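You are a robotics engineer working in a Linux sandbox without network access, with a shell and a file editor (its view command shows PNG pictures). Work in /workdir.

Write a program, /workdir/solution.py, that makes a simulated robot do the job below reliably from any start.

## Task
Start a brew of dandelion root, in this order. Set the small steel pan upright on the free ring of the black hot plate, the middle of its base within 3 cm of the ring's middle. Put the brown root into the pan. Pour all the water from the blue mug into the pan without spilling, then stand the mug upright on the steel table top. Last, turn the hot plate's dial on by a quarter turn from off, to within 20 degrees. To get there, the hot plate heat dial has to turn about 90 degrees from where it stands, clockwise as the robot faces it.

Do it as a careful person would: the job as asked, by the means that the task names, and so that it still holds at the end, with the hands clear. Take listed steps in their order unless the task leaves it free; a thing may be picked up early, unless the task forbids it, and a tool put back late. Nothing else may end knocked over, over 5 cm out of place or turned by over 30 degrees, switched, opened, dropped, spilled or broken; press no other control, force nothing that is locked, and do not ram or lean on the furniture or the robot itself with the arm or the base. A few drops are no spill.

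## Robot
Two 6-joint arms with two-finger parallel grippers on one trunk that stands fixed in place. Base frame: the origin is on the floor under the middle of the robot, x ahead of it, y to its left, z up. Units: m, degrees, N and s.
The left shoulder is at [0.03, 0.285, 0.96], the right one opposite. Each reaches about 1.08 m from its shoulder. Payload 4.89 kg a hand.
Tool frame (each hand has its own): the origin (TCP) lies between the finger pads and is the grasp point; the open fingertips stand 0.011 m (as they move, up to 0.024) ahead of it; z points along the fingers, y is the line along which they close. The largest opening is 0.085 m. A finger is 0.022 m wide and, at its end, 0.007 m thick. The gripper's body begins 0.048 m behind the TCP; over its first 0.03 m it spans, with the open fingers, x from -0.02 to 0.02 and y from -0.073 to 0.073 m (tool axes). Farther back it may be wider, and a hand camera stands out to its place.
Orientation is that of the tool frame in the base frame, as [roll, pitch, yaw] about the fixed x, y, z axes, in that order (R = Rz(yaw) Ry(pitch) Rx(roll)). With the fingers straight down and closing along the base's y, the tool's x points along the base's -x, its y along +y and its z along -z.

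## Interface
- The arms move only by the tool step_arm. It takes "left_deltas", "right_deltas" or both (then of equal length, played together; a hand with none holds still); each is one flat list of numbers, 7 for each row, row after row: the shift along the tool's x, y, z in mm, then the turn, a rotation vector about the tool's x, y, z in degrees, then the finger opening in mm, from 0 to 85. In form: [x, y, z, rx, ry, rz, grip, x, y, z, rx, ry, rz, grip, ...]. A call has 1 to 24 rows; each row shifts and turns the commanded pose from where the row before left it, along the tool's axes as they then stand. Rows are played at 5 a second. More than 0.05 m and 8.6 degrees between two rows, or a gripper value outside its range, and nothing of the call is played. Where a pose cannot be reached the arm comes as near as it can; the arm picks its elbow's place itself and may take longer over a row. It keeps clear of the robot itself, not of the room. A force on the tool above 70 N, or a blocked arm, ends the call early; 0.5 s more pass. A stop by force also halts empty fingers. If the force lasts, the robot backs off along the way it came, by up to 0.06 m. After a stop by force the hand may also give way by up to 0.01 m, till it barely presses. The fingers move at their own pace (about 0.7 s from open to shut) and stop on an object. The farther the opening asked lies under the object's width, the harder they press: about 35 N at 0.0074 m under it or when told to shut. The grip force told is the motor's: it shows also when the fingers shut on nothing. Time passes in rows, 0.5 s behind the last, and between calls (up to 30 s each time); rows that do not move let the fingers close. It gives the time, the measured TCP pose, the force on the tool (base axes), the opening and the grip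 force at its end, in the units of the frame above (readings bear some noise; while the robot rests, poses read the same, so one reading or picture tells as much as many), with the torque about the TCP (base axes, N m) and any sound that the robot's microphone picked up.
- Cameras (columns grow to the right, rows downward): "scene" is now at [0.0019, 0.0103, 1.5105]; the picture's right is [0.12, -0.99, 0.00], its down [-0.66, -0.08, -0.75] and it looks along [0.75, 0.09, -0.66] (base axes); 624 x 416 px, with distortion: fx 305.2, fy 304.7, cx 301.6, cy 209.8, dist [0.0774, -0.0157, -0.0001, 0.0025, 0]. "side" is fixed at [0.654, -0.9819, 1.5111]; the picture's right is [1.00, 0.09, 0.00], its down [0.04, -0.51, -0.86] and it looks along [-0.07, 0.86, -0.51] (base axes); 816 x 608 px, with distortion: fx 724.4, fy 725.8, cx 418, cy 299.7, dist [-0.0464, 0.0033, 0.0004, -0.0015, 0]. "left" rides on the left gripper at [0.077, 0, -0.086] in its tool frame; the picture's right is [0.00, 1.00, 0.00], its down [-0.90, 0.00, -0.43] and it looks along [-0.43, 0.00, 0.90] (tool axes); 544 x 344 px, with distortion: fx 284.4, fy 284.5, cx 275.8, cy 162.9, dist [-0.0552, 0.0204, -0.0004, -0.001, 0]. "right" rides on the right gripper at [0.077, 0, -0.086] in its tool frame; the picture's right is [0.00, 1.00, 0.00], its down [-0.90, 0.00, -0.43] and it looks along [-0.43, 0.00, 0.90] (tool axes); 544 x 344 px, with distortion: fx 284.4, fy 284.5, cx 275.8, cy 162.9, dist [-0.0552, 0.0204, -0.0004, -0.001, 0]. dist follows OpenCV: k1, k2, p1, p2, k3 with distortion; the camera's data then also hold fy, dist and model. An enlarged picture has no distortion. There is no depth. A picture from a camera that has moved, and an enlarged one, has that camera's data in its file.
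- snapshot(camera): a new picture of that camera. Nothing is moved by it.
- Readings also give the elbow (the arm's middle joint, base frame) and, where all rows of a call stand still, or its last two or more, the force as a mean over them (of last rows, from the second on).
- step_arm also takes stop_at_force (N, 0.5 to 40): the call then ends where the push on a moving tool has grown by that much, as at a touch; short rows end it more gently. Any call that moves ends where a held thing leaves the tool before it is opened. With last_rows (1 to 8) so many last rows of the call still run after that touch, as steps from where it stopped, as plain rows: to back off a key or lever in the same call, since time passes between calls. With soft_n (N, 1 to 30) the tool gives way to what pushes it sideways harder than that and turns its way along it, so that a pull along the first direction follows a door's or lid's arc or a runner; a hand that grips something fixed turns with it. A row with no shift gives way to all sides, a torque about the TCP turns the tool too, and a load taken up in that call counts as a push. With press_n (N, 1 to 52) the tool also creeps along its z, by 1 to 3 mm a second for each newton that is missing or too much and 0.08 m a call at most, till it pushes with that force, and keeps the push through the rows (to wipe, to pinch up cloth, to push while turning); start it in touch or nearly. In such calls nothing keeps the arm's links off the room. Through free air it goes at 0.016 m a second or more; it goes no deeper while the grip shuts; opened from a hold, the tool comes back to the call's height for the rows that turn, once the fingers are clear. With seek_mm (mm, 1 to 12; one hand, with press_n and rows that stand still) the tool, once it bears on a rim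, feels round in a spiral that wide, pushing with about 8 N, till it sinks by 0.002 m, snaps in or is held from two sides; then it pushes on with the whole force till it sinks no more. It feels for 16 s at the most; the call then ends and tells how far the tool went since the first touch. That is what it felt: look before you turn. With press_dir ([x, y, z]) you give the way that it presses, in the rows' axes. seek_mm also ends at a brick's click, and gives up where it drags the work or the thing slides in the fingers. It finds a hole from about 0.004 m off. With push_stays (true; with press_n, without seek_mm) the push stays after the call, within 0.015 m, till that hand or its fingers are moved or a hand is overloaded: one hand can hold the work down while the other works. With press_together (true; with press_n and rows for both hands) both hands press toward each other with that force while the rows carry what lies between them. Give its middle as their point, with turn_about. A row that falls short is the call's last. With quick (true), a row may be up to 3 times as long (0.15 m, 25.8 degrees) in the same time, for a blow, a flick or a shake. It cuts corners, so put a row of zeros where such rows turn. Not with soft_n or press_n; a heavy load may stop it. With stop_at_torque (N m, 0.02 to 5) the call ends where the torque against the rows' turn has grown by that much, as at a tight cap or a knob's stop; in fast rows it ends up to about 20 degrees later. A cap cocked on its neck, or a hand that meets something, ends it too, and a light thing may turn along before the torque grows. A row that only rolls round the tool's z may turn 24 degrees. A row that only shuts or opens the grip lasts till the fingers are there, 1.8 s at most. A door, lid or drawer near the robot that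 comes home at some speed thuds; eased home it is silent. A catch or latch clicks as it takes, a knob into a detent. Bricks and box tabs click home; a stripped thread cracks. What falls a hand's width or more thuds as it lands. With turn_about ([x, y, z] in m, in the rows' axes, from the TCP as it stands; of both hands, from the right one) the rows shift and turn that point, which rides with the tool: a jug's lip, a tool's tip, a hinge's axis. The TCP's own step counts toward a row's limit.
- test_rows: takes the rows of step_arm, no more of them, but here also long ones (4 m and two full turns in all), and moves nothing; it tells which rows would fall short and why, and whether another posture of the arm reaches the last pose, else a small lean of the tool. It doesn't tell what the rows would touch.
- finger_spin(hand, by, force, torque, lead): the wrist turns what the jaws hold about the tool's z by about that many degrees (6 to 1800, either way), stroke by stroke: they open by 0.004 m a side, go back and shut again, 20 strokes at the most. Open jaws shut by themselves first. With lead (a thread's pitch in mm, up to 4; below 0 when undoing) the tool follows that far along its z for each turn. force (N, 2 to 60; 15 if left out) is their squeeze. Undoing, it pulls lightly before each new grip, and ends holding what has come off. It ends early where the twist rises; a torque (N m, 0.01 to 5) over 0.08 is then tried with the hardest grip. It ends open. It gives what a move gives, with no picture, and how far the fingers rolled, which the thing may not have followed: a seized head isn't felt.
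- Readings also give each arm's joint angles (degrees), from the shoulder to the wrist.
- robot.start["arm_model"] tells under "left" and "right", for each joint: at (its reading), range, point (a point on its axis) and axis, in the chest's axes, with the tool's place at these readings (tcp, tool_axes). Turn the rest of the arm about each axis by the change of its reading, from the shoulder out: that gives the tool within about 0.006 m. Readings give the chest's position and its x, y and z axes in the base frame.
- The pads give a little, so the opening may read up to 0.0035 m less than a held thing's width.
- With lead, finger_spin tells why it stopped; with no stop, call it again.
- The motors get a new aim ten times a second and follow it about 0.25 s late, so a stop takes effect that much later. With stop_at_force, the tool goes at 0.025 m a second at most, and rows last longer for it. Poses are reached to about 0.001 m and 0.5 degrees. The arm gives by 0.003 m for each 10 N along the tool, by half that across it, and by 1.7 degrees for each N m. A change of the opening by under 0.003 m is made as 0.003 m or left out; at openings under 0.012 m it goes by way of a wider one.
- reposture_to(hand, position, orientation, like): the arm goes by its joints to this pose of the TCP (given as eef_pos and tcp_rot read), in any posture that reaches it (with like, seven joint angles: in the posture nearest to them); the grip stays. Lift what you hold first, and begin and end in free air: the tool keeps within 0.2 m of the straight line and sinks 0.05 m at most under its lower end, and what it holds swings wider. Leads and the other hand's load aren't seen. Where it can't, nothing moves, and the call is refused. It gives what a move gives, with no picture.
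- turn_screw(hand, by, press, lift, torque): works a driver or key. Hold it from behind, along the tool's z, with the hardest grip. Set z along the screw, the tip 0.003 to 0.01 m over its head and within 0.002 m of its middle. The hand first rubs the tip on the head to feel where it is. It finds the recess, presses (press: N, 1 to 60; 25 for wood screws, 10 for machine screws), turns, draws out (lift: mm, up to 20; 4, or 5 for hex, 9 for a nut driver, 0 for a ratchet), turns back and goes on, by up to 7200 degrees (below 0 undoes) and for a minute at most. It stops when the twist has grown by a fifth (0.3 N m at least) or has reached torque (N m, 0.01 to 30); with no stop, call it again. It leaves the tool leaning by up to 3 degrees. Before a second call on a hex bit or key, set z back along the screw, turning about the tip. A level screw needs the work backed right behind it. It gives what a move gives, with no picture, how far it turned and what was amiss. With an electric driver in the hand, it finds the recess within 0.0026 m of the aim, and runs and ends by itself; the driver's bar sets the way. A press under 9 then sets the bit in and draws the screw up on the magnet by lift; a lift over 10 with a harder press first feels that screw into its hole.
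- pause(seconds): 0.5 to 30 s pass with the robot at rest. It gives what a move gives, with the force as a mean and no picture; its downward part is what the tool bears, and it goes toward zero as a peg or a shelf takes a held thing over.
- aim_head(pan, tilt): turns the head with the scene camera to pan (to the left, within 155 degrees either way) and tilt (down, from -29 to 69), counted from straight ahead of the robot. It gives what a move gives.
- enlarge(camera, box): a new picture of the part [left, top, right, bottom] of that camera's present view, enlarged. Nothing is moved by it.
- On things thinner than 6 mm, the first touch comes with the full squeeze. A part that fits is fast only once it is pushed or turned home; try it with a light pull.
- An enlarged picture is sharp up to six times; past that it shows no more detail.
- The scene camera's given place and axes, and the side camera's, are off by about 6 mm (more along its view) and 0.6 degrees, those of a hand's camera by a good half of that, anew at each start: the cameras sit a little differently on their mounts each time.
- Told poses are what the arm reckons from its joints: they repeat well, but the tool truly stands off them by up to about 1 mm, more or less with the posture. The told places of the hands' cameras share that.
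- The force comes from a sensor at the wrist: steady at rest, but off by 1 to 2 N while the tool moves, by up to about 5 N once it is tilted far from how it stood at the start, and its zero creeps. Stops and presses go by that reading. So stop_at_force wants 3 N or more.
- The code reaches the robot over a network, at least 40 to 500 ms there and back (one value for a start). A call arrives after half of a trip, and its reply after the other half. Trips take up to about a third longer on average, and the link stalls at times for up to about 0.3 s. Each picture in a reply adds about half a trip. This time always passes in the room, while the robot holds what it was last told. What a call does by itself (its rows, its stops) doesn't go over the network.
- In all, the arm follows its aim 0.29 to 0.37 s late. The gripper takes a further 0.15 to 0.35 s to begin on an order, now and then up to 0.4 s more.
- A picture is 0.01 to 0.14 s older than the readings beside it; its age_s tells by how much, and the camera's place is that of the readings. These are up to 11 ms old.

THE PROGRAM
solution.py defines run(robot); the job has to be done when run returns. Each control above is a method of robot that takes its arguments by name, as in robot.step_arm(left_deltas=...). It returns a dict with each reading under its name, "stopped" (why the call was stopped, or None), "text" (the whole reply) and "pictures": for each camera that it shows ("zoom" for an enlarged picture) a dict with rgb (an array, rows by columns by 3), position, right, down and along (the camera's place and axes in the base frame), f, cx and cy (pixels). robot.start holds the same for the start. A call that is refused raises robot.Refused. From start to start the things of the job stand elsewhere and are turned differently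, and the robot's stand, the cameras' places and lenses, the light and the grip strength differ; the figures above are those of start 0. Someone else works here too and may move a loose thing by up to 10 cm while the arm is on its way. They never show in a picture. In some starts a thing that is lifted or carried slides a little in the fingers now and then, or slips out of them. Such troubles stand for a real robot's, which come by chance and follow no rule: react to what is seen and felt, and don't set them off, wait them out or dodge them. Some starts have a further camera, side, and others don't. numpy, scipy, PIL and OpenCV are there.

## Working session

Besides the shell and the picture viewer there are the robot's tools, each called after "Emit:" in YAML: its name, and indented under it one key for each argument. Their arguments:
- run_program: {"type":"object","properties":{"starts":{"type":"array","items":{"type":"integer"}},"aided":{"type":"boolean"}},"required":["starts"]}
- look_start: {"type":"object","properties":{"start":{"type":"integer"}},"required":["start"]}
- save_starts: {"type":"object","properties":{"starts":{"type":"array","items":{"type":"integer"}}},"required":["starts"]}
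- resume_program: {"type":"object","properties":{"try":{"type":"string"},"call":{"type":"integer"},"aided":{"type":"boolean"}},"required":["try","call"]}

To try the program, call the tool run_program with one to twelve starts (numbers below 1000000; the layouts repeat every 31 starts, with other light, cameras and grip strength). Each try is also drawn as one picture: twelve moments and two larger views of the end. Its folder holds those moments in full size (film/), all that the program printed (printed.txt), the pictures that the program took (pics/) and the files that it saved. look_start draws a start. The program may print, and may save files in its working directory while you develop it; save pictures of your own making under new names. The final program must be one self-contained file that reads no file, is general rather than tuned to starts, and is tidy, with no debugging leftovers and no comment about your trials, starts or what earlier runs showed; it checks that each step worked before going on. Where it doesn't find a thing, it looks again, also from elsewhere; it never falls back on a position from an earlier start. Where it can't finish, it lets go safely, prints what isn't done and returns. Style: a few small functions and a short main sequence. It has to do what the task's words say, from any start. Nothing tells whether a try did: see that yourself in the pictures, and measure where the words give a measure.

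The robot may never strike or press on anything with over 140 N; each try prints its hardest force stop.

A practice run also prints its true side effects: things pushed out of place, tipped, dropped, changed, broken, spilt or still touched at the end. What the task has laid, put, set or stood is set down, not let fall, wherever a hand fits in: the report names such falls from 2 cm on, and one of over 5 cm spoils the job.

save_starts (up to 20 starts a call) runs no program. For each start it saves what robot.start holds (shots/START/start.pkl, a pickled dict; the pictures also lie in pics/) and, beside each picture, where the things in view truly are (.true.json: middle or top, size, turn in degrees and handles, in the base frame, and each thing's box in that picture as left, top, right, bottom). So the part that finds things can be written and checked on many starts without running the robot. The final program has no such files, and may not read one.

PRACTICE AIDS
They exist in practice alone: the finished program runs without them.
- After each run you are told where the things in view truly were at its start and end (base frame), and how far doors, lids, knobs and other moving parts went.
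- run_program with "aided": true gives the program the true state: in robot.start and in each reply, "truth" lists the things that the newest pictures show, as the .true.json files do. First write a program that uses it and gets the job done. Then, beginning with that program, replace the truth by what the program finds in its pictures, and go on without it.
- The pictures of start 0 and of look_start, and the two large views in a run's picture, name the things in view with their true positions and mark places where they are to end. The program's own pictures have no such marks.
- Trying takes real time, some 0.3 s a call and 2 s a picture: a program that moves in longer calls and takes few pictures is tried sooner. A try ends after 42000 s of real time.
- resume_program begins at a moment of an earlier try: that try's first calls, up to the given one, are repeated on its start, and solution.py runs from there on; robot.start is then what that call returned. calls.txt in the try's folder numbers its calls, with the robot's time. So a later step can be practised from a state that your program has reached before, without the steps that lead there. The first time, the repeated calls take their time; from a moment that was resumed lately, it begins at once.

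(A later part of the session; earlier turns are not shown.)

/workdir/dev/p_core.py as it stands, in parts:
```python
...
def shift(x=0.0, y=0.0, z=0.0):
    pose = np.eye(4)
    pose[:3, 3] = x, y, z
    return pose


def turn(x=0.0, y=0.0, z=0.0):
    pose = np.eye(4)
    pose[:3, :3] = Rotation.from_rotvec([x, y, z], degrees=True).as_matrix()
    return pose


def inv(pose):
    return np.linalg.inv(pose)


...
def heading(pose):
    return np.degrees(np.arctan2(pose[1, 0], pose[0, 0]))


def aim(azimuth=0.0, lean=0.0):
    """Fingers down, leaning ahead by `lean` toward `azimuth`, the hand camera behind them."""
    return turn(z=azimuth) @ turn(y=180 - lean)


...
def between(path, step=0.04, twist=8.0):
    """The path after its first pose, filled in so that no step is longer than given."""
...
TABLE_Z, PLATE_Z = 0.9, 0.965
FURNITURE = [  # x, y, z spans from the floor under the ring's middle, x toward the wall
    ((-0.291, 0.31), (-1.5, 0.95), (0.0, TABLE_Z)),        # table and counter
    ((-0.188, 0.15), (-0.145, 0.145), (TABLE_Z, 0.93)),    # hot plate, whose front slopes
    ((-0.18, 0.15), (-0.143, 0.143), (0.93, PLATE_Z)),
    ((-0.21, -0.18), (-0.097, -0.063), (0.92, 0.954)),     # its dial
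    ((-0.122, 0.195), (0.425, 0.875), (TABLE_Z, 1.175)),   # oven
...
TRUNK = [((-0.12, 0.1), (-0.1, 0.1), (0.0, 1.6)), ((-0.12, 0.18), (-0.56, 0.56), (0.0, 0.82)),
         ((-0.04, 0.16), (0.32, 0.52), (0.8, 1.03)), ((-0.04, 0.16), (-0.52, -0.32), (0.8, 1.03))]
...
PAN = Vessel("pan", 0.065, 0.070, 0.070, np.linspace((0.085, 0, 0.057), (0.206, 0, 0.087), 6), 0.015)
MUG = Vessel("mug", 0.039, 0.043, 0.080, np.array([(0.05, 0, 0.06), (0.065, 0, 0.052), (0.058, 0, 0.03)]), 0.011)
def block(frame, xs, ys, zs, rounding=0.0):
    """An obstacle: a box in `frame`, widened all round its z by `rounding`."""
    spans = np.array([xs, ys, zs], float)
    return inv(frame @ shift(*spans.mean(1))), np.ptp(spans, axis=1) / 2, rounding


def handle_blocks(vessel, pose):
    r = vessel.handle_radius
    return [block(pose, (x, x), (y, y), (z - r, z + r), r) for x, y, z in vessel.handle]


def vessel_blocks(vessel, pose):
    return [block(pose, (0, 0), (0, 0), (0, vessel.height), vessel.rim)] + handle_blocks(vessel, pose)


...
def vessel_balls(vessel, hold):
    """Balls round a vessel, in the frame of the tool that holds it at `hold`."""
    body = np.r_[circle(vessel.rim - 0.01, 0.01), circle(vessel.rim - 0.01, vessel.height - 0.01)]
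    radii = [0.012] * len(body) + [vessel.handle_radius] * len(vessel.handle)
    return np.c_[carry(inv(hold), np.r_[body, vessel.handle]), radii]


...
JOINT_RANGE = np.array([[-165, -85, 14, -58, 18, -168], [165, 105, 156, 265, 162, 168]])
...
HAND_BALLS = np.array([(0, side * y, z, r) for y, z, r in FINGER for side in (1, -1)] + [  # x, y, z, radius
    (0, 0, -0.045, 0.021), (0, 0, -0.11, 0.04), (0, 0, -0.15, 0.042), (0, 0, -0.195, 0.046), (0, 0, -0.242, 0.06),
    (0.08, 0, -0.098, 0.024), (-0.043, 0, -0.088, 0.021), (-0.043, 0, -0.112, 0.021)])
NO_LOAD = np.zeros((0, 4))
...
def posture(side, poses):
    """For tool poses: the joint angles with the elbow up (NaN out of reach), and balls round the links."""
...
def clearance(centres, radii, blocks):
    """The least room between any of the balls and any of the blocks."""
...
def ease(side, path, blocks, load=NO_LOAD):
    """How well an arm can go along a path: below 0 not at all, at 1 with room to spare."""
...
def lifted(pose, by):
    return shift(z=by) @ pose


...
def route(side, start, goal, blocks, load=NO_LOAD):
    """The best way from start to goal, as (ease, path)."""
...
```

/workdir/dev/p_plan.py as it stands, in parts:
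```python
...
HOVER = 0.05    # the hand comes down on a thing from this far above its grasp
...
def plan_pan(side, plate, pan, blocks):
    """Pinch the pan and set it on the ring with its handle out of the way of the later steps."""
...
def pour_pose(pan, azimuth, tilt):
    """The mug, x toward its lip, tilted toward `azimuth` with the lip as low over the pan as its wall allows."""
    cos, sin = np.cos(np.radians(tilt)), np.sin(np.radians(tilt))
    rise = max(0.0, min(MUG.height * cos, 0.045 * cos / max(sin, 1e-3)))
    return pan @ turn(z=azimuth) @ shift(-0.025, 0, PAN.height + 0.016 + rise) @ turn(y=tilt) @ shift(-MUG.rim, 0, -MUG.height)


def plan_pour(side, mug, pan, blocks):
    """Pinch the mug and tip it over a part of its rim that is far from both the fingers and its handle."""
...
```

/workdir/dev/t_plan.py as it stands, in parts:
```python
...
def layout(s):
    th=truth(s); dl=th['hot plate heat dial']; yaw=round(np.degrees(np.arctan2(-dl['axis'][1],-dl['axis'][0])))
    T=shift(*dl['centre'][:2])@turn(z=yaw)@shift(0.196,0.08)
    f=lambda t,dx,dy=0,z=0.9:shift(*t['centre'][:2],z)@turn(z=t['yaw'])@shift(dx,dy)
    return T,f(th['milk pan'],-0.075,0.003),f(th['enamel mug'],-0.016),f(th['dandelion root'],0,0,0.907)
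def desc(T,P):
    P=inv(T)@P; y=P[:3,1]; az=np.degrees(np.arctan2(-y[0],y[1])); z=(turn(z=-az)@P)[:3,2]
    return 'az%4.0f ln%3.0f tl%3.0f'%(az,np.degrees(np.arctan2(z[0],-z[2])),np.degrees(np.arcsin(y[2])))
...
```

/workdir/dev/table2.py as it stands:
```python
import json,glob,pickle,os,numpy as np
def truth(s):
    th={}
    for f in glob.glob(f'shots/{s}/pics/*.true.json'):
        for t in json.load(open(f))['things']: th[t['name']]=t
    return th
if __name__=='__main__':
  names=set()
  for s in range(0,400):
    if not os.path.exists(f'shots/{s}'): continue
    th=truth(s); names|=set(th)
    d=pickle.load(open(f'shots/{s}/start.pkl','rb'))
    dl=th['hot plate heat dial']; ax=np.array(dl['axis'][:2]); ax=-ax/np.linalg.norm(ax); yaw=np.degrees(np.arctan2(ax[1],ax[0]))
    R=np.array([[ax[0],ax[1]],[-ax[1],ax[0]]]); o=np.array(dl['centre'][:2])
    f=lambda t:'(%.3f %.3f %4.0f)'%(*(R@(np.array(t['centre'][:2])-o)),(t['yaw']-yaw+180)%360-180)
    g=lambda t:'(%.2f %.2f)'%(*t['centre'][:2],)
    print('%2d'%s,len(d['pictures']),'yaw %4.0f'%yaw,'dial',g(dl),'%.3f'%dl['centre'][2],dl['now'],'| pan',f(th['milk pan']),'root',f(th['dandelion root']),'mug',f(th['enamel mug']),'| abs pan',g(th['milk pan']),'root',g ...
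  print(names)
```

```bash
cd /workdir; python3 dev/table2.py | head -42; sed -n '/^def run/,$p' solution.py
```

```text
 0 4 yaw   -0 dial (0.67 -0.28) 0.937 210.0 | pan (0.111 0.406 -180) root (-0.068 0.166  -99) mug (-0.015 0.622  111) | abs pan (0.78 0.13) root (0.60 -0.11) mug (0.65 0.34) 0.118 0.288 0.135
 1 4 yaw   -0 dial (0.67 -0.28) 0.937 210.0 | pan (0.213 0.318 -180) root (-0.039 0.250   90) mug (-0.019 0.445   90) | abs pan (0.88 0.04) root (0.63 -0.03) mug (0.65 0.17) 0.118 0.288 0.135
 2 4 yaw   -0 dial (0.62 -0.28) 0.937 210.0 | pan (0.255 0.422 -180) root (-0.035 0.318 -106) mug (0.004 0.641  -74) | abs pan (0.87 0.14) root (0.58 0.04) mug (0.62 0.36) 0.118 0.288 0.135
 3 4 yaw   -0 dial (0.62 -0.23) 0.937 210.0 | pan (0.225 0.327 -180) root (-0.050 0.301 -122) mug (-0.021 0.566   87) | abs pan (0.84 0.10) root (0.57 0.07) mug (0.60 0.34) 0.118 0.288 0.135
 4 4 yaw   -0 dial (0.62 -0.23) 0.937 210.0 | pan (0.165 0.333 -180) root (-0.066 0.318   76) mug (-0.024 0.507 -177) | abs pan (0.78 0.10) root (0.55 0.09) mug (0.59 0.28) 0.118 0.288 0.135
 5 4 yaw   -0 dial (0.67 -0.33) 0.937 210.0 | pan (0.221 0.368 -180) root (-0.032 0.166 -105) mug (-0.019 0.445   90) | abs pan (0.89 0.04) root (0.64 -0.16) mug (0.65 0.12) 0.118 0.288 0.135
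 6 4 yaw   -0 dial (0.62 -0.28) 0.937 210.0 | pan (0.059 0.407 -180) root (-0.059 0.203  -82) mug (0.007 0.607  105) | abs pan (0.68 0.13) root (0.56 -0.08) mug (0.63 0.33) 0.118 0.288 0.135
 7 4 yaw   -0 dial (0.62 -0.33) 0.937 210.0 | pan (0.215 0.310 -180) root (-0.010 0.303 -162) mug (0.000 0.591   65) | abs pan (0.83 -0.02) root (0.61 -0.03) mug (0.62 0.26) 0.118 0.288 0.135
 8 4 yaw   -0 dial (0.62 -0.23) 0.937 210.0 | pan (0.212 0.370 -180) root (-0.053 0.178  -95) mug (-0.039 0.600 -170) | abs pan (0.83 0.14) root (0.57 -0.05) mug (0.58 0.37) 0.118 0.288 0.135
 9 4 yaw   -0 dial (0.67 -0.28) 0.937 210.0 | pan (0.231 0.341 -180) root (-0.075 0.143  -90) mug (-0.019 0.445   90) | abs pan (0.90 0.06) root (0.59 -0.14) mug (0.65 0.17) 0.118 0.288 0.135
10 4 yaw   -0 dial (0.67 -0.33) 0.937 210.0 | pan (0.218 0.426 -180) root (-0.015 0.291 -135) mug (-0.012 0.471  -71) | abs pan (0.89 0.10) root (0.65 -0.04) mug (0.66 0.14) 0.118 0.288 0.135
11 4 yaw   -0 dial (0.62 -0.28) 0.937 210.0 | pan (0.189 0.382 -180) root (-0.048 0.242   91) mug (-0.042 0.461  179) | abs pan (0.81 0.10) root (0.57 -0.04) mug (0.58 0.18) 0.118 0.288 0.135
12 4 yaw   -0 dial (0.62 -0.23) 0.937 210.0 | pan (0.187 0.390 -180) root (-0.033 0.086   85) mug (-0.036 0.333    0) | abs pan (0.81 0.16) root (0.59 -0.14) mug (0.58 0.10) 0.118 0.288 0.135
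13 4 yaw   -0 dial (0.62 -0.33) 0.937 210.0 | pan (0.083 0.413 -180) root (-0.049 0.130   80) mug (-0.023 0.591  119) | abs pan (0.70 0.08) root (0.57 -0.20) mug (0.60 0.26) 0.118 0.288 0.135
14 4 yaw  -45 dial (0.28 -0.67) 0.937 210.0 | pan (0.240 0.383 -180) root (-0.051 0.283   55) mug (-0.049 0.620  -79) | abs pan (0.72 -0.57) root (0.44 -0.43) mug (0.68 -0.20) 0.118 0.288 0.135
15 4 yaw   -0 dial (0.62 -0.23) 0.937 210.0 | pan (0.200 0.340 -180) root (-0.043 0.415  131) mug (-0.021 0.558   42) | abs pan (0.82 0.11) root (0.58 0.18) mug (0.60 0.33) 0.118 0.288 0.135
16 4 yaw   -0 dial (0.67 -0.28) 0.937 210.0 | pan (0.194 0.309 -180) root (-0.042 0.142   66) mug (-0.006 0.577  -84) | abs pan (0.86 0.03) root (0.63 -0.14) mug (0.66 0.30) 0.118 0.288 0.135
17 4 yaw   -0 dial (0.67 -0.28) 0.937 210.0 | pan (0.238 0.366 -180) root (-0.070 0.220  -85) mug (-0.021 0.653    8) | abs pan (0.91 0.09) root (0.60 -0.06) mug (0.65 0.37) 0.118 0.288 0.135
18 4 yaw   -0 dial (0.62 -0.23) 0.937 210.0 | pan (0.146 0.420 -180) root (-0.055 0.203  -95) mug (-0.030 0.610 -127) | abs pan (0.77 0.19) root (0.56 -0.03) mug (0.59 0.38) 0.118 0.288 0.135
19 4 yaw   -0 dial (0.62 -0.33) 0.937 210.0 | pan (0.246 0.363 -180) root (0.019 0.315  -34) mug (-0.016 0.607 -108) | abs pan (0.86 0.03) root (0.64 -0.01) mug (0.60 0.28) 0.118 0.288 0.135
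20 4 yaw   -0 dial (0.62 -0.28) 0.937 210.0 | pan (0.225 0.340 -180) root (-0.055 0.441  -57) mug (-0.009 0.621 -173) | abs pan (0.84 0.06) root (0.56 0.16) mug (0.61 0.34) 0.118 0.288 0.135
21 4 yaw   -0 dial (0.62 -0.28) 0.937 210.0 | pan (0.236 0.398 -180) root (-0.039 0.153 -100) mug (0.003 0.607 -109) | abs pan (0.85 0.12) root (0.58 -0.13) mug (0.62 0.33) 0.118 0.288 0.135
22 4 yaw   -0 dial (0.62 -0.23) 0.937 210.0 | pan (0.204 0.365 -180) root (-0.051 0.378  -54) mug (-0.040 0.518  167) | abs pan (0.82 0.14) root (0.57 0.15) mug (0.58 0.29) 0.118 0.288 0.135
23 4 yaw   -0 dial (0.67 -0.33) 0.937 210.0 | pan (0.188 0.341 -180) root (-0.052 0.311  129) mug (-0.019 0.445   90) | abs pan (0.86 0.01) root (0.62 -0.02) mug (0.65 0.12) 0.118 0.288 0.135
24 4 yaw   -0 dial (0.62 -0.33) 0.937 210.0 | pan (0.186 0.315 -180) root (-0.054 0.288  105) mug (0.005 0.514    2) | abs pan (0.81 -0.01) root (0.56 -0.04) mug (0.62 0.18) 0.118 0.288 0.135
25 4 yaw   -0 dial (0.62 -0.23) 0.937 210.0 | pan (0.032 0.366 -180) root (-0.055 0.047  -60) mug (-0.012 0.539  -45) | abs pan (0.65 0.14) root (0.56 -0.18) mug (0.61 0.31) 0.118 0.288 0.135
26 4 yaw   -0 dial (0.62 -0.28) 0.937 210.0 | pan (0.249 0.319 -180) root (-0.037 0.096  -74) mug (0.023 0.454  109) | abs pan (0.87 0.04) root (0.58 -0.18) mug (0.64 0.17) 0.118 0.288 0.135
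27 4 yaw   45 dial (0.64 0.24) 0.937 210.0 | pan (0.239 0.382 -180) root (-0.080 0.170   92) mug (-0.018 0.445   90) | abs pan (0.53 0.68) root (0.46 0.30) mug (0.31 0.54) 0.118 0.288 0.135
28 4 yaw   -0 dial (0.67 -0.33) 0.937 210.0 | pan (0.253 0.311 -180) root (0.062 0.320  -90) mug (-0.039 0.560 -101) | abs pan (0.92 -0.02) root (0.73 -0.01) mug (0.63 0.23) 0.118 0.288 0.135
29 4 yaw  -45 dial (0.28 -0.67) 0.937 210.0 | pan (0.239 0.363 -180) root (0.029 0.252 -179) mug (0.007 0.626  139) | abs pan (0.70 -0.58) root (0.47 -0.51) mug (0.72 -0.23) 0.118 0.288 0.135
30 4 yaw   -0 dial (0.67 -0.28) 0.937 210.0 | pan (0.126 0.364 -180) root (-0.054 0.321   94) mug (-0.019 0.577 -124) | abs pan (0.80 0.08) root (0.61 0.04) mug (0.65 0.30) 0.118 0.288 0.135
31 4 yaw   -0 dial (0.67 -0.28) 0.937 210.0 | pan (0.111 0.406 -180) root (-0.068 0.166  -99) mug (-0.015 0.622  111) | abs pan (0.78 0.13) root (0.60 -0.11) mug (0.65 0.34) 0.118 0.288 0.135
32 4 yaw   -0 dial (0.67 -0.28) 0.937 210.0 | pan (0.213 0.318 -180) root (-0.039 0.250   90) mug (-0.019 0.445   90) | abs pan (0.88 0.04) root (0.63 -0.03) mug (0.65 0.17) 0.118 0.288 0.135
33 4 yaw   -0 dial (0.62 -0.28) 0.937 210.0 | pan (0.255 0.422 -180) root (-0.035 0.318 -106) mug (0.004 0.641  -74) | abs pan (0.87 0.14) root (0.58 0.04) mug (0.62 0.36) 0.118 0.288 0.135
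34 4 yaw   -0 dial (0.62 -0.23) 0.937 210.0 | pan (0.225 0.327 -180) root (-0.050 0.301 -122) mug (-0.021 0.566   87) | abs pan (0.84 0.10) root (0.57 0.07) mug (0.60 0.34) 0.118 0.288 0.135
35 4 yaw   -0 dial (0.62 -0.23) 0.937 210.0 | pan (0.165 0.333 -180) root (-0.066 0.318   76) mug (-0.024 0.507 -177) | abs pan (0.78 0.10) root (0.55 0.09) mug (0.59 0.28) 0.118 0.288 0.135
36 4 yaw   -0 dial (0.67 -0.33) 0.937 210.0 | pan (0.221 0.368 -180) root (-0.032 0.166 -105) mug (-0.019 0.445   90) | abs pan (0.89 0.04) root (0.64 -0.16) mug (0.65 0.12) 0.118 0.288 0.135
37 4 yaw   -0 dial (0.62 -0.28) 0.937 210.0 | pan (0.059 0.407 -180) root (-0.059 0.203  -82) mug (0.007 0.607  105) | abs pan (0.68 0.13) root (0.56 -0.08) mug (0.63 0.33) 0.118 0.288 0.135
38 4 yaw   -0 dial (0.62 -0.33) 0.937 210.0 | pan (0.215 0.310 -180) root (-0.010 0.303 -162) mug (0.000 0.591   65) | abs pan (0.83 -0.02) root (0.61 -0.03) mug (0.62 0.26) 0.118 0.288 0.135
39 4 yaw   -0 dial (0.62 -0.23) 0.937 210.0 | pan (0.212 0.370 -180) root (-0.053 0.178  -95) mug (-0.039 0.600 -170) | abs pan (0.83 0.14) root (0.57 -0.05) mug (0.58 0.37) 0.118 0.288 0.135
{'hot plate', 'hot plate heat dial', 'milk pan', 'dandelion root', 'cooking table top', 'hot plate plug', 'mini oven door', 'mini oven timer dial', 'enamel mug', 'pan', 'mini oven temperature dial'}
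def run(robot):
    Hand.log=lambda s,l:print('   stop',s.reply['stopped'][:90]) if s.reply['stopped'] and 'as much as was asked' not in s.reply['stopped'] else None
    L,R=Hand(robot,'left'),Hand(robot,'right'); side=robot.start['pictures']['side']
    def T(n):
        for cam in('side','right','scene'):
            t=[t for t in robot.snapshot(camera=cam)['truth'] if t['name']==n]
            if t: return {k:t[0].get(k) for k in('centre','yaw','tilt','foot_top_z','now') if k in t[0]}
    L.move(shift(0.3,0.7,1.3)@aim(30))
    def pan():
        t=T('milk pan'); return shift(*t['centre'][:2],0.9)@turn(z=t['yaw'])@shift(-0.075,0.003)
    for az,sg,lean,depth in((0,-1,30,0.016),(0,-1,45,0.012),(-30,-1,35,0.018),(30,-1,35,0.018),(30,-1,20,0.024)):
        G=shift(*pan()[:3,3])@turn(z=az)@shift(0,sg*0.065,0.07-depth)@aim(0,lean)@shift(z=-0.005)
        print('ease',ease('right',[G,shift(z=0.07)@G],[]))
        R.move(shift(z=0.07)@G,grip=28); R.move(G,step=0.02); R.squeeze(0); a=T('milk pan')
        R.move(shift(z=0.06)@G,step=0.02); b=T('milk pan'); robot.pause(seconds=4); print(az,lean,depth,R.width,a,b,T('milk pan'))
        R.move(shift(z=0.02)@G); R.move(shift(z=-0.01)@G,stop_at_force=5,step=0.01); R.squeeze(28); R.move(shift(z=0.07)@G)
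    R.move(shift(z=0.2)@G)
    D=shift(0.629,-0.23,0.934)@turn(y=12.7)
    def at(a,out=0.016,up=0): return D@turn(x=a)@shift(-out,0,up)@aim(0,15)@shift(z=-0.014)
    print('ease',ease('right',[at(-45,0.03,0.06),at(-45),at(0),at(45)],[]))
    R.move(shift(z=0.1)@at(-45,0.03,0.06),at(-45,0.03,0.06),grip=48); R.move(at(-45,0.024),step=0.02); print(R.force)
    R.move(at(-45,0.008),step=0.004,stop_at_force=3); print('touch',(inv(at(-45,0))@R.pose)[:3,3],R.force)
    zoom(robot,'side',side,D[:3,3],0.07)
    R.move(at(-45)); R.squeeze(0); print(R.width,R.force,T('hot plate heat dial'))
    for a in range(-30,46,15):
        R.move(at(a-7.5),at(a),twist=4); print(a+45,R.width,R.force,R.reply['right_torque'],T('hot plate heat dial'),[l for l in R.reply['text'].split('\n') if 'click' in l])
    zoom(robot,'side',side,D[:3,3],0.07)
    R.squeeze(48); R.move(at(45,0.025,0.06)); print(T('hot plate heat dial'))
    R.move(shift(-0.05,0,0.09)@D@aim(0,45),grip=85); robot.snapshot(camera='right'); robot.pause(seconds=5);print(T('hot plate heat dial'))
```

View /workdir/start0/pics/000_scene.png

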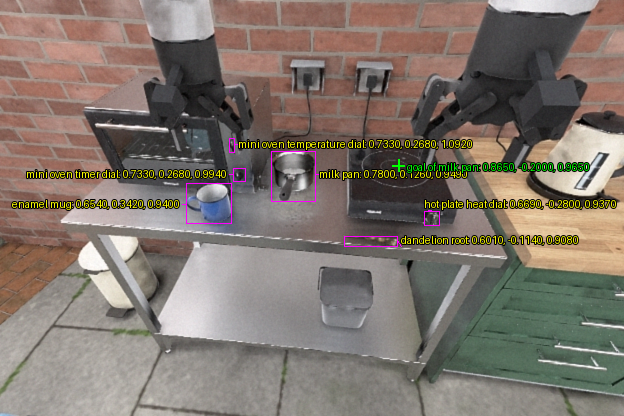

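View /workdir/runs/008_start12/film.png

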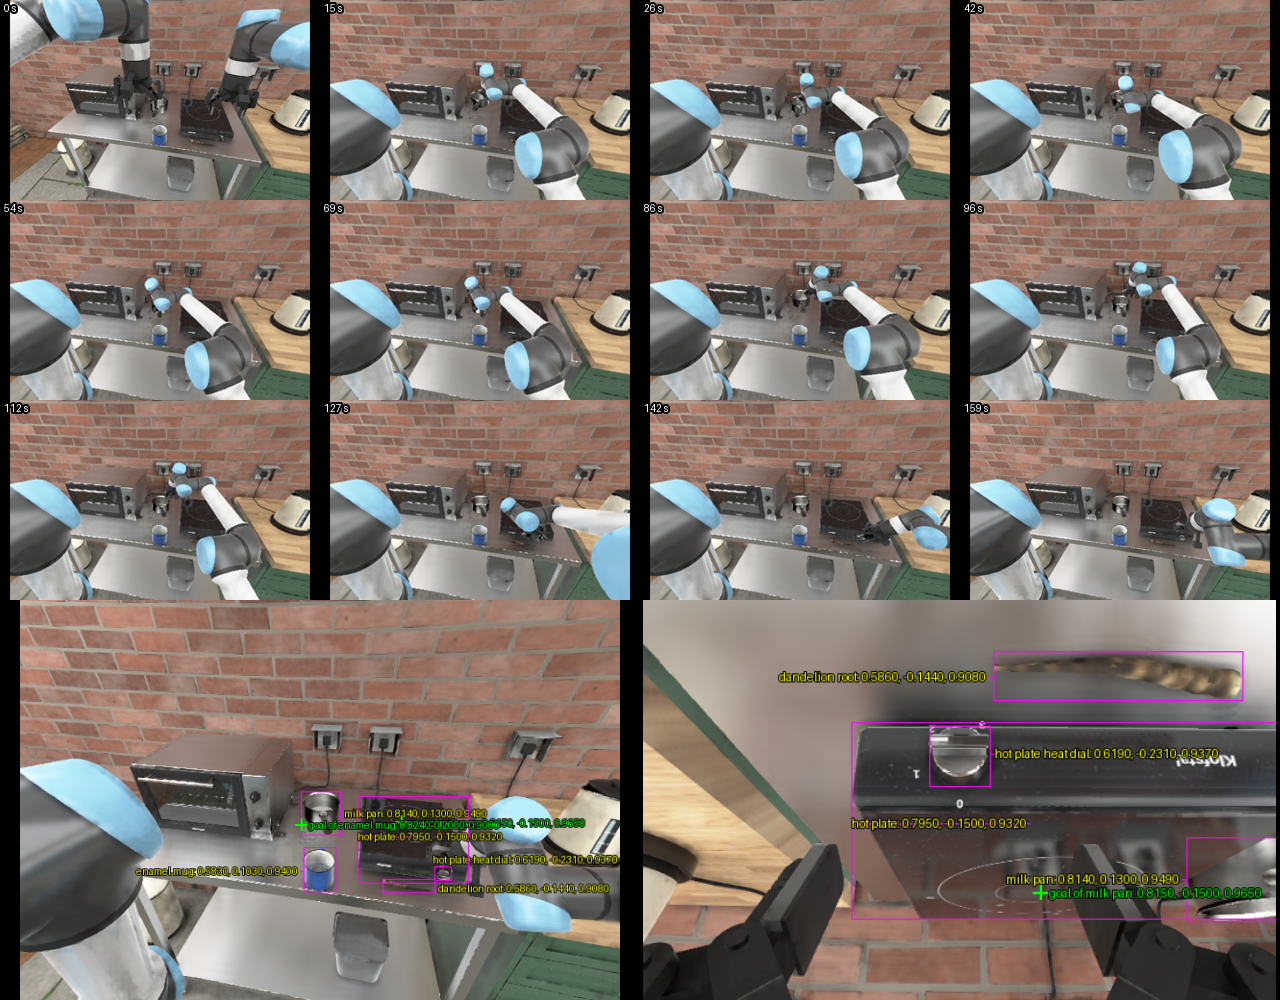

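```bash
cd /workdir; cat > dev/t_why.py <<'EOF'
import sys; sys.path.insert(0,'/workdir/dev')
from t_plan import *
def why(side,path,blocks,load=NO_LOAD):
    poses=np.array(path[:1]+between(path)); joints,links,lr=posture(side,poses)
    sp=np.minimum(joints-JOINT_RANGE[0],JOINT_RANGE[1]-joints); i,j=np.unravel_index(np.argmin(sp),sp.shape)
    balls=np.r_[HAND_BALLS,load]; c=np.concatenate([np.einsum("nij,kj->nki", poses[:, :3, :3], balls[:, :3]) + poses[:, None, :3, 3],links],1); r=np.r_[balls[:,3],lr]
    best=min((clearance(c[:,k:k+1],r[k:k+1],[b]),k,n) for k in range(len(r)) for n,b in enumerate(blocks))
    return 'joint%d=%.0f spare %.0f at %d/%d; room %.3f ball %d block %d'%(j,joints[i,j],sp[i,j],i,len(poses),*best)
if __name__=='__main__':
  for s in map(int,sys.argv[1:]):
    T,pan,mug,root=layout(s); B=[block(T,*f) for f in FURNITURE]+[block(np.eye(4),*f) for f in TRUNK]
    side='left' if T[1,3]>0 else 'right'
    BM=B+vessel_blocks(MUG,mug)
    p=plan_pan(side,T,pan,BM); on=p.path[-1]@inv(p.hold)
    print(s,'pan %.2f'%p.score,desc(T,pan@p.grasp),heading(inv(T)@on))
    print('  grasp',why(side,[pan@p.grasp,lifted(pan@p.hold,HOVER)],BM+handle_blocks(PAN,pan)))
    print('  place',why(side,p.path,BM))
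    sc,way=route(side,lifted(pan@p.hold,0.03),p.path[0],BM,vessel_balls(PAN,p.hold)); print('  way %.2f'%sc,why(side,way,BM,vessel_balls(PAN,p.hold)))
    m=plan_pour(side,mug,on,B); BP=B+vessel_blocks(PAN,on)
    if m:
        print('  mug %.2f'%m.score,desc(T,mug@m.grasp),'>',desc(T,m.path[0]))
        print('  grasp',why(side,[mug@m.grasp,lifted(mug@m.hold,HOVER)],BP+handle_blocks(MUG,mug)))
        print('  pour',why(side,m.path,BP))
        sc,way=route(side,lifted(mug@m.hold,0.025),m.path[0],BP,vessel_balls(MUG,m.hold)); print('  way %.2f'%sc,why(side,way,BP,vessel_balls(MUG,m.hold)))
EOF
python3 dev/t_why.py 0 1 2 3 7 9 12 16 27 28 29
```

```text
0 pan 0.85 az  -0 ln 22 tl  0 95.0
  grasp joint2=40 spare 26 at 0/3; room 0.039 ball 13 block 20
  place joint2=54 spare 40 at 0/2; room 0.041 ball 1 block 2
  way 0.93 joint2=42 spare 28 at 0/16; room 0.028 ball 16 block 0
  mug -0.01 az  66 ln 50 tl  0 > az -46 ln 50 tl -7
  grasp joint2=63 spare 49 at 2/3; room 0.017 ball 1 block 21
  pour joint2=18 spare 4 at 0/26; room 0.017 ball 16 block 2
  way 0.20 joint2=18 spare 4 at 20/21; room 0.006 ball 19 block 16
1 pan 0.01 az  45 ln 34 tl  0 -119.99999999999999
  grasp joint2=35 spare 21 at 2/3; room 0.005 ball 13 block 20
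  place joint4=56 spare 38 at 0/2; room 0.043 ball 0 block 2
  way 0.65 joint2=29 spare 15 at 2/12; room 0.020 ball 18 block 1
  mug 0.03 az 120 ln 50 tl  0 > az  66 ln 50 tl  6
  grasp joint2=32 spare 18 at 2/3; room 0.022 ball 0 block 21
  pour joint4=40 spare 22 at 0/26; room 0.005 ball 23 block 2
  way 0.47 joint4=40 spare 22 at 14/19; room 0.014 ball 16 block 14
2 pan 0.47 az  -0 ln 45 tl  0 95.0
  grasp joint2=29 spare 15 at 0/3; room 0.026 ball 13 block 20
  place joint4=135 spare 27 at 0/2; room 0.046 ball 1 block 2
  way 0.47 joint2=32 spare 18 at 0/16; room 0.014 ball 22 block 4
  mug 0.15 az  91 ln 50 tl  0 > az -46 ln 50 tl -6
  grasp joint4=53 spare 35 at 0/3; room 0.016 ball 3 block 21
  pour joint4=36 spare 18 at 25/26; room 0.017 ball 16 block 2
  way 0.20 joint4=138 spare 24 at 22/25; room 0.006 ball 23 block 16
3 pan 0.03 az  60 ln 22 tl  0 -119.99999999999999
  grasp joint2=17 spare 3 at 2/3; room 0.008 ball 8 block 18
  place joint5=-122 spare 46 at 0/2; room 0.041 ball 0 block 2
  way 0.38 joint2=22 spare 8 at 0/13; room 0.012 ball 18 block 2
7 pan 0.40 az  -0 ln 34 tl  0 -119.99999999999999
  grasp joint2=30 spare 16 at 2/3; room 0.028 ball 13 block 20
  place joint4=63 spare 45 at 0/2; room 0.043 ball 0 block 2
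  way 0.40 joint2=22 spare 8 at 2/12; room 0.012 ball 18 block 2
9 pan 0.18 az  -0 ln 34 tl  0 -119.99999999999999
  grasp joint2=24 spare 10 at 2/3; room 0.010 ball 3 block 2
  place joint2=44 spare 30 at 0/2; room 0.043 ball 23 block 9
  way 0.63 joint2=27 spare 13 at 0/13; room 0.027 ball 1 block 2
  mug 0.03 az 120 ln 50 tl  0 > az  66 ln 50 tl  7
  grasp joint2=32 spare 18 at 2/3; room 0.022 ball 0 block 21
  pour joint4=40 spare 22 at 0/26; room 0.005 ball 23 block 2
  way 0.47 joint4=40 spare 22 at 14/19; room 0.014 ball 16 block 14
12 pan 0.84 az  15 ln 34 tl  0 -119.99999999999999
  grasp joint2=37 spare 23 at 2/3; room 0.042 ball 6 block 18
  place joint2=44 spare 30 at 0/2; room 0.043 ball 1 block 2
  way 0.93 joint2=39 spare 25 at 0/13; room 0.028 ball 16 block 0
  mug 0.09 az  45 ln 50 tl  0 > az  81 ln 50 tl  6
  grasp joint2=111 spare 45 at 0/3; room 0.017 ball 0 block 21
  pour joint2=30 spare 16 at 0/26; room 0.007 ball 23 block 2
  way 0.47 joint2=30 spare 16 at 15/17; room 0.014 ball 16 block 14
16 pan 0.17 az  45 ln 22 tl  0 -119.99999999999999
  grasp joint2=22 spare 8 at 2/3; room 0.016 ball 13 block 20
  place joint2=59 spare 45 at 0/2; room 0.041 ball 0 block 2
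  way 0.17 joint2=26 spare 12 at 0/17; room 0.005 ball 18 block 2
  mug -0.07 az  51 ln 50 tl  0 > az  51 ln 50 tl  7
  grasp joint2=63 spare 49 at 2/3; room 0.005 ball 3 block 5
  pour joint4=151 spare 11 at 25/26; room 0.006 ball 23 block 2
  way 0.18 joint4=44 spare 26 at 19/21; room 0.005 ball 3 block 5
27 pan 0.67 az  45 ln 22 tl  0 -119.99999999999999
  grasp joint4=112 spare 50 at 2/3; room 0.024 ball 22 block 4
  place joint2=42 spare 28 at 0/2; room 0.041 ball 1 block 2
  way 0.93 joint2=42 spare 28 at 10/12; room 0.028 ball 16 block 0
  mug 0.12 az 120 ln 50 tl  0 > az  51 ln 50 tl  6
  grasp joint5=148 spare 20 at 0/3; room 0.013 ball 23 block 4
  pour joint2=29 spare 15 at 0/26; room 0.012 ball 16 block 2
  way 0.47 joint2=29 spare 15 at 17/19; room 0.014 ball 16 block 14
28 pan 0.01 az  45 ln 34 tl  0 -119.99999999999999
  grasp joint2=31 spare 17 at 2/3; room 0.005 ball 13 block 20
  place joint4=57 spare 39 at 0/2; room 0.043 ball 0 block 2
  way 0.43 joint2=24 spare 10 at 2/13; room 0.013 ball 18 block 2
  mug 0.08 az  64 ln 50 tl  0 > az  66 ln 50 tl  6
  grasp joint4=61 spare 43 at 2/3; room 0.012 ball 2 block 21
  pour joint4=40 spare 22 at 0/26; room 0.005 ball 23 block 2
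  way 0.47 joint4=40 spare 22 at 19/21; room 0.014 ball 16 block 14
29 pan 0.87 az  30 ln 22 tl  0 -119.99999999999999
  grasp joint4=76 spare 58 at 2/3; room 0.035 ball 5 block 2
  place joint4=71 spare 53 at 0/2; room 0.041 ball 1 block 2
  way 0.93 joint4=67 spare 49 at 8/13; room 0.028 ball 16 block 0
  mug 0.33 az -11 ln 38 tl  0 > az -90 ln 38 tl  7
  grasp joint4=125 spare 37 at 0/3; room 0.023 ball 4 block 21
  pour joint4=128 spare 34 at 0/26; room 0.024 ball 23 block 9
  way 0.33 joint4=128 spare 34 at 13/18; room 0.010 ball 21 block 4
```

```bash
cd /workdir; cat > dev/t_pour.py <<'EOF'
import sys; sys.path.insert(0,'/workdir/dev')
from t_why import *
for s in (0,5,12,14,27):
    T,pan,mug,root=layout(s); B=[block(T,*f) for f in FURNITURE]+[block(np.eye(4),*f) for f in TRUNK]
    side='left' if T[1,3]>0 else 'right'
    on=T@shift(z=PLATE_Z); B=B+vessel_blocks(PAN,on)[:1]
    print('start',s,T[:2,3].round(3))
    for wall in (1,-1):
      for lean in (38,50,60,-50):
        line=''
        for off in (-70,-55,-40,-25,0,25,40,55,70):
            spot=shift(0,wall*MUG.wall,MUG.height-0.011); hold=spot@turn(x=-wall*HANG)@aim(0,lean)@shift(z=-0.005)
            at=turn(z=-(-90*wall+off))@hold
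            sc=[(ease(side,[pour_pose(on,a,t)@at for t in (0,30,60,90,115)],B),a) for a in range(-180,180,10)]
            b=max(sc); line+=' %5.2f@%4d'%b if b[0]>0 else '      .    '
        print(wall,lean,line)
EOF
python3 dev/t_pour.py
```

```text
start 0 [ 0.865 -0.2  ]
1 38       .          .          .          .          .      0.35@-100      .          .          .    
1 50       .          .          .          .          .      0.79@-100  0.48@ -90  0.12@ -70      .    
1 60       .          .          .          .          .      1.00@ -90  0.90@ -90  0.60@ -80  0.42@ -70
1 -50       .      0.62@ 110  0.97@ 120  0.92@ 130      .          .          .          .          .    
-1 38       .          .          .          .          .          .          .          .          .    
-1 50       .      0.62@ 110  0.97@ 120  0.92@ 130      .          .          .          .          .    
-1 60   0.45@ 100  0.59@ 110  0.81@ 100  1.00@ 100      .          .          .          .          .    
-1 -50       .          .          .          .          .      0.79@-100  0.48@ -90  0.12@ -70      .    
start 5 [ 0.865 -0.25 ]
1 38       .          .          .          .          .      0.39@-100      .          .          .    
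1 50       .          .          .          .          .      0.82@-110  0.57@-100  0.21@ -90      .    
1 60       .          .          .          .          .      1.00@ -90  0.88@ -90  0.65@ -90  0.24@ -70
1 -50       .      0.46@ 110  1.00@ 110  1.00@ 130      .          .          .          .          .    
-1 38       .          .      0.16@ 110      .          .          .          .          .          .    
-1 50       .      0.46@ 110  1.00@ 110  1.00@ 130      .          .          .          .          .    
-1 60   0.51@  90  0.64@  90  0.82@ 100  1.00@ 100      .          .          .          .          .    
-1 -50       .          .          .          .          .      0.82@-110  0.57@-100  0.21@ -90      .    
start 12 [ 0.815 -0.15 ]
1 38       .          .          .          .          .      0.29@-100      .          .          .    
1 50       .          .          .          .          .      0.79@-100  0.35@ -90  0.23@ -60  0.44@ -70
1 60       .          .          .          .          .      1.00@ -90  0.78@ -90  0.62@ -50  0.61@ -70
1 -50   0.30@ 100  0.65@ 120  1.00@ 120  0.91@ 140      .          .          .          .          .    
-1 38       .          .      0.28@ 120      .          .          .          .          .          .    
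-1 50   0.30@ 100  0.65@ 120  1.00@ 120  0.91@ 140      .          .          .          .          .    
-1 60   0.62@ 110  0.64@ 120  0.60@ 130  1.00@ 100      .          .          .          .          .    
-1 -50       .          .          .          .          .      0.79@-100  0.35@ -90  0.23@ -60  0.44@ -70
start 14 [ 0.47  -0.752]
1 38       .          .          .          .          .      0.62@-150  1.00@ -40  1.00@  60  1.00@  70
1 50       .          .          .          .      0.02@   0  0.99@-160  1.00@ -40  1.00@ -30  1.00@  70
1 60       .          .          .          .      0.19@  10  0.91@-160  0.95@-150  1.00@ -50  1.00@  60
1 -50   1.00@ 140  1.00@ 140  1.00@ 130  1.00@ 120  0.49@  20      .          .          .          .    
-1 38   1.00@ 140  1.00@ 150  1.00@ 140  0.79@  30  0.39@  40      .          .          .          .    
-1 50   1.00@ 130  1.00@ 140  1.00@ 130  1.00@ 120  0.49@  20      .          .          .          .    
-1 60   1.00@ 120  1.00@ 140  1.00@ 130  1.00@  10  0.59@  10      .          .          .          .    
-1 -50       .          .          .          .      0.49@ 120  1.00@ 100  1.00@  90  1.00@  90  1.00@  80
start 27 [0.717 0.434]
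1 38       .          .          .          .      0.11@ 150  0.17@ 160  0.96@-180  1.00@-160  0.94@  50
1 50       .          .          .          .      0.15@ 170  1.00@-160  1.00@-150  1.00@-150  1.00@  50
1 60       .          .          .          .      0.21@-180  0.65@-170  0.72@ -70  0.68@-140  0.95@  50
1 -50   1.00@-110  0.98@-130  0.99@  90  1.00@  90      .          .          .          .          .    
-1 38   0.94@-110  0.71@-120  0.76@ 100  0.76@  90  0.04@  70      .          .          .          .    
-1 50   1.00@-110  0.55@  30  0.99@  90  1.00@  90  0.23@  60      .          .          .          .    
-1 60   1.00@-110  0.88@  20  0.77@ 100  0.84@  70  0.18@  60      .          .          .          .    
-1 -50       .          .          .          .      0.15@ 170  1.00@-160  1.00@-150  1.00@-150  1.00@  50
```

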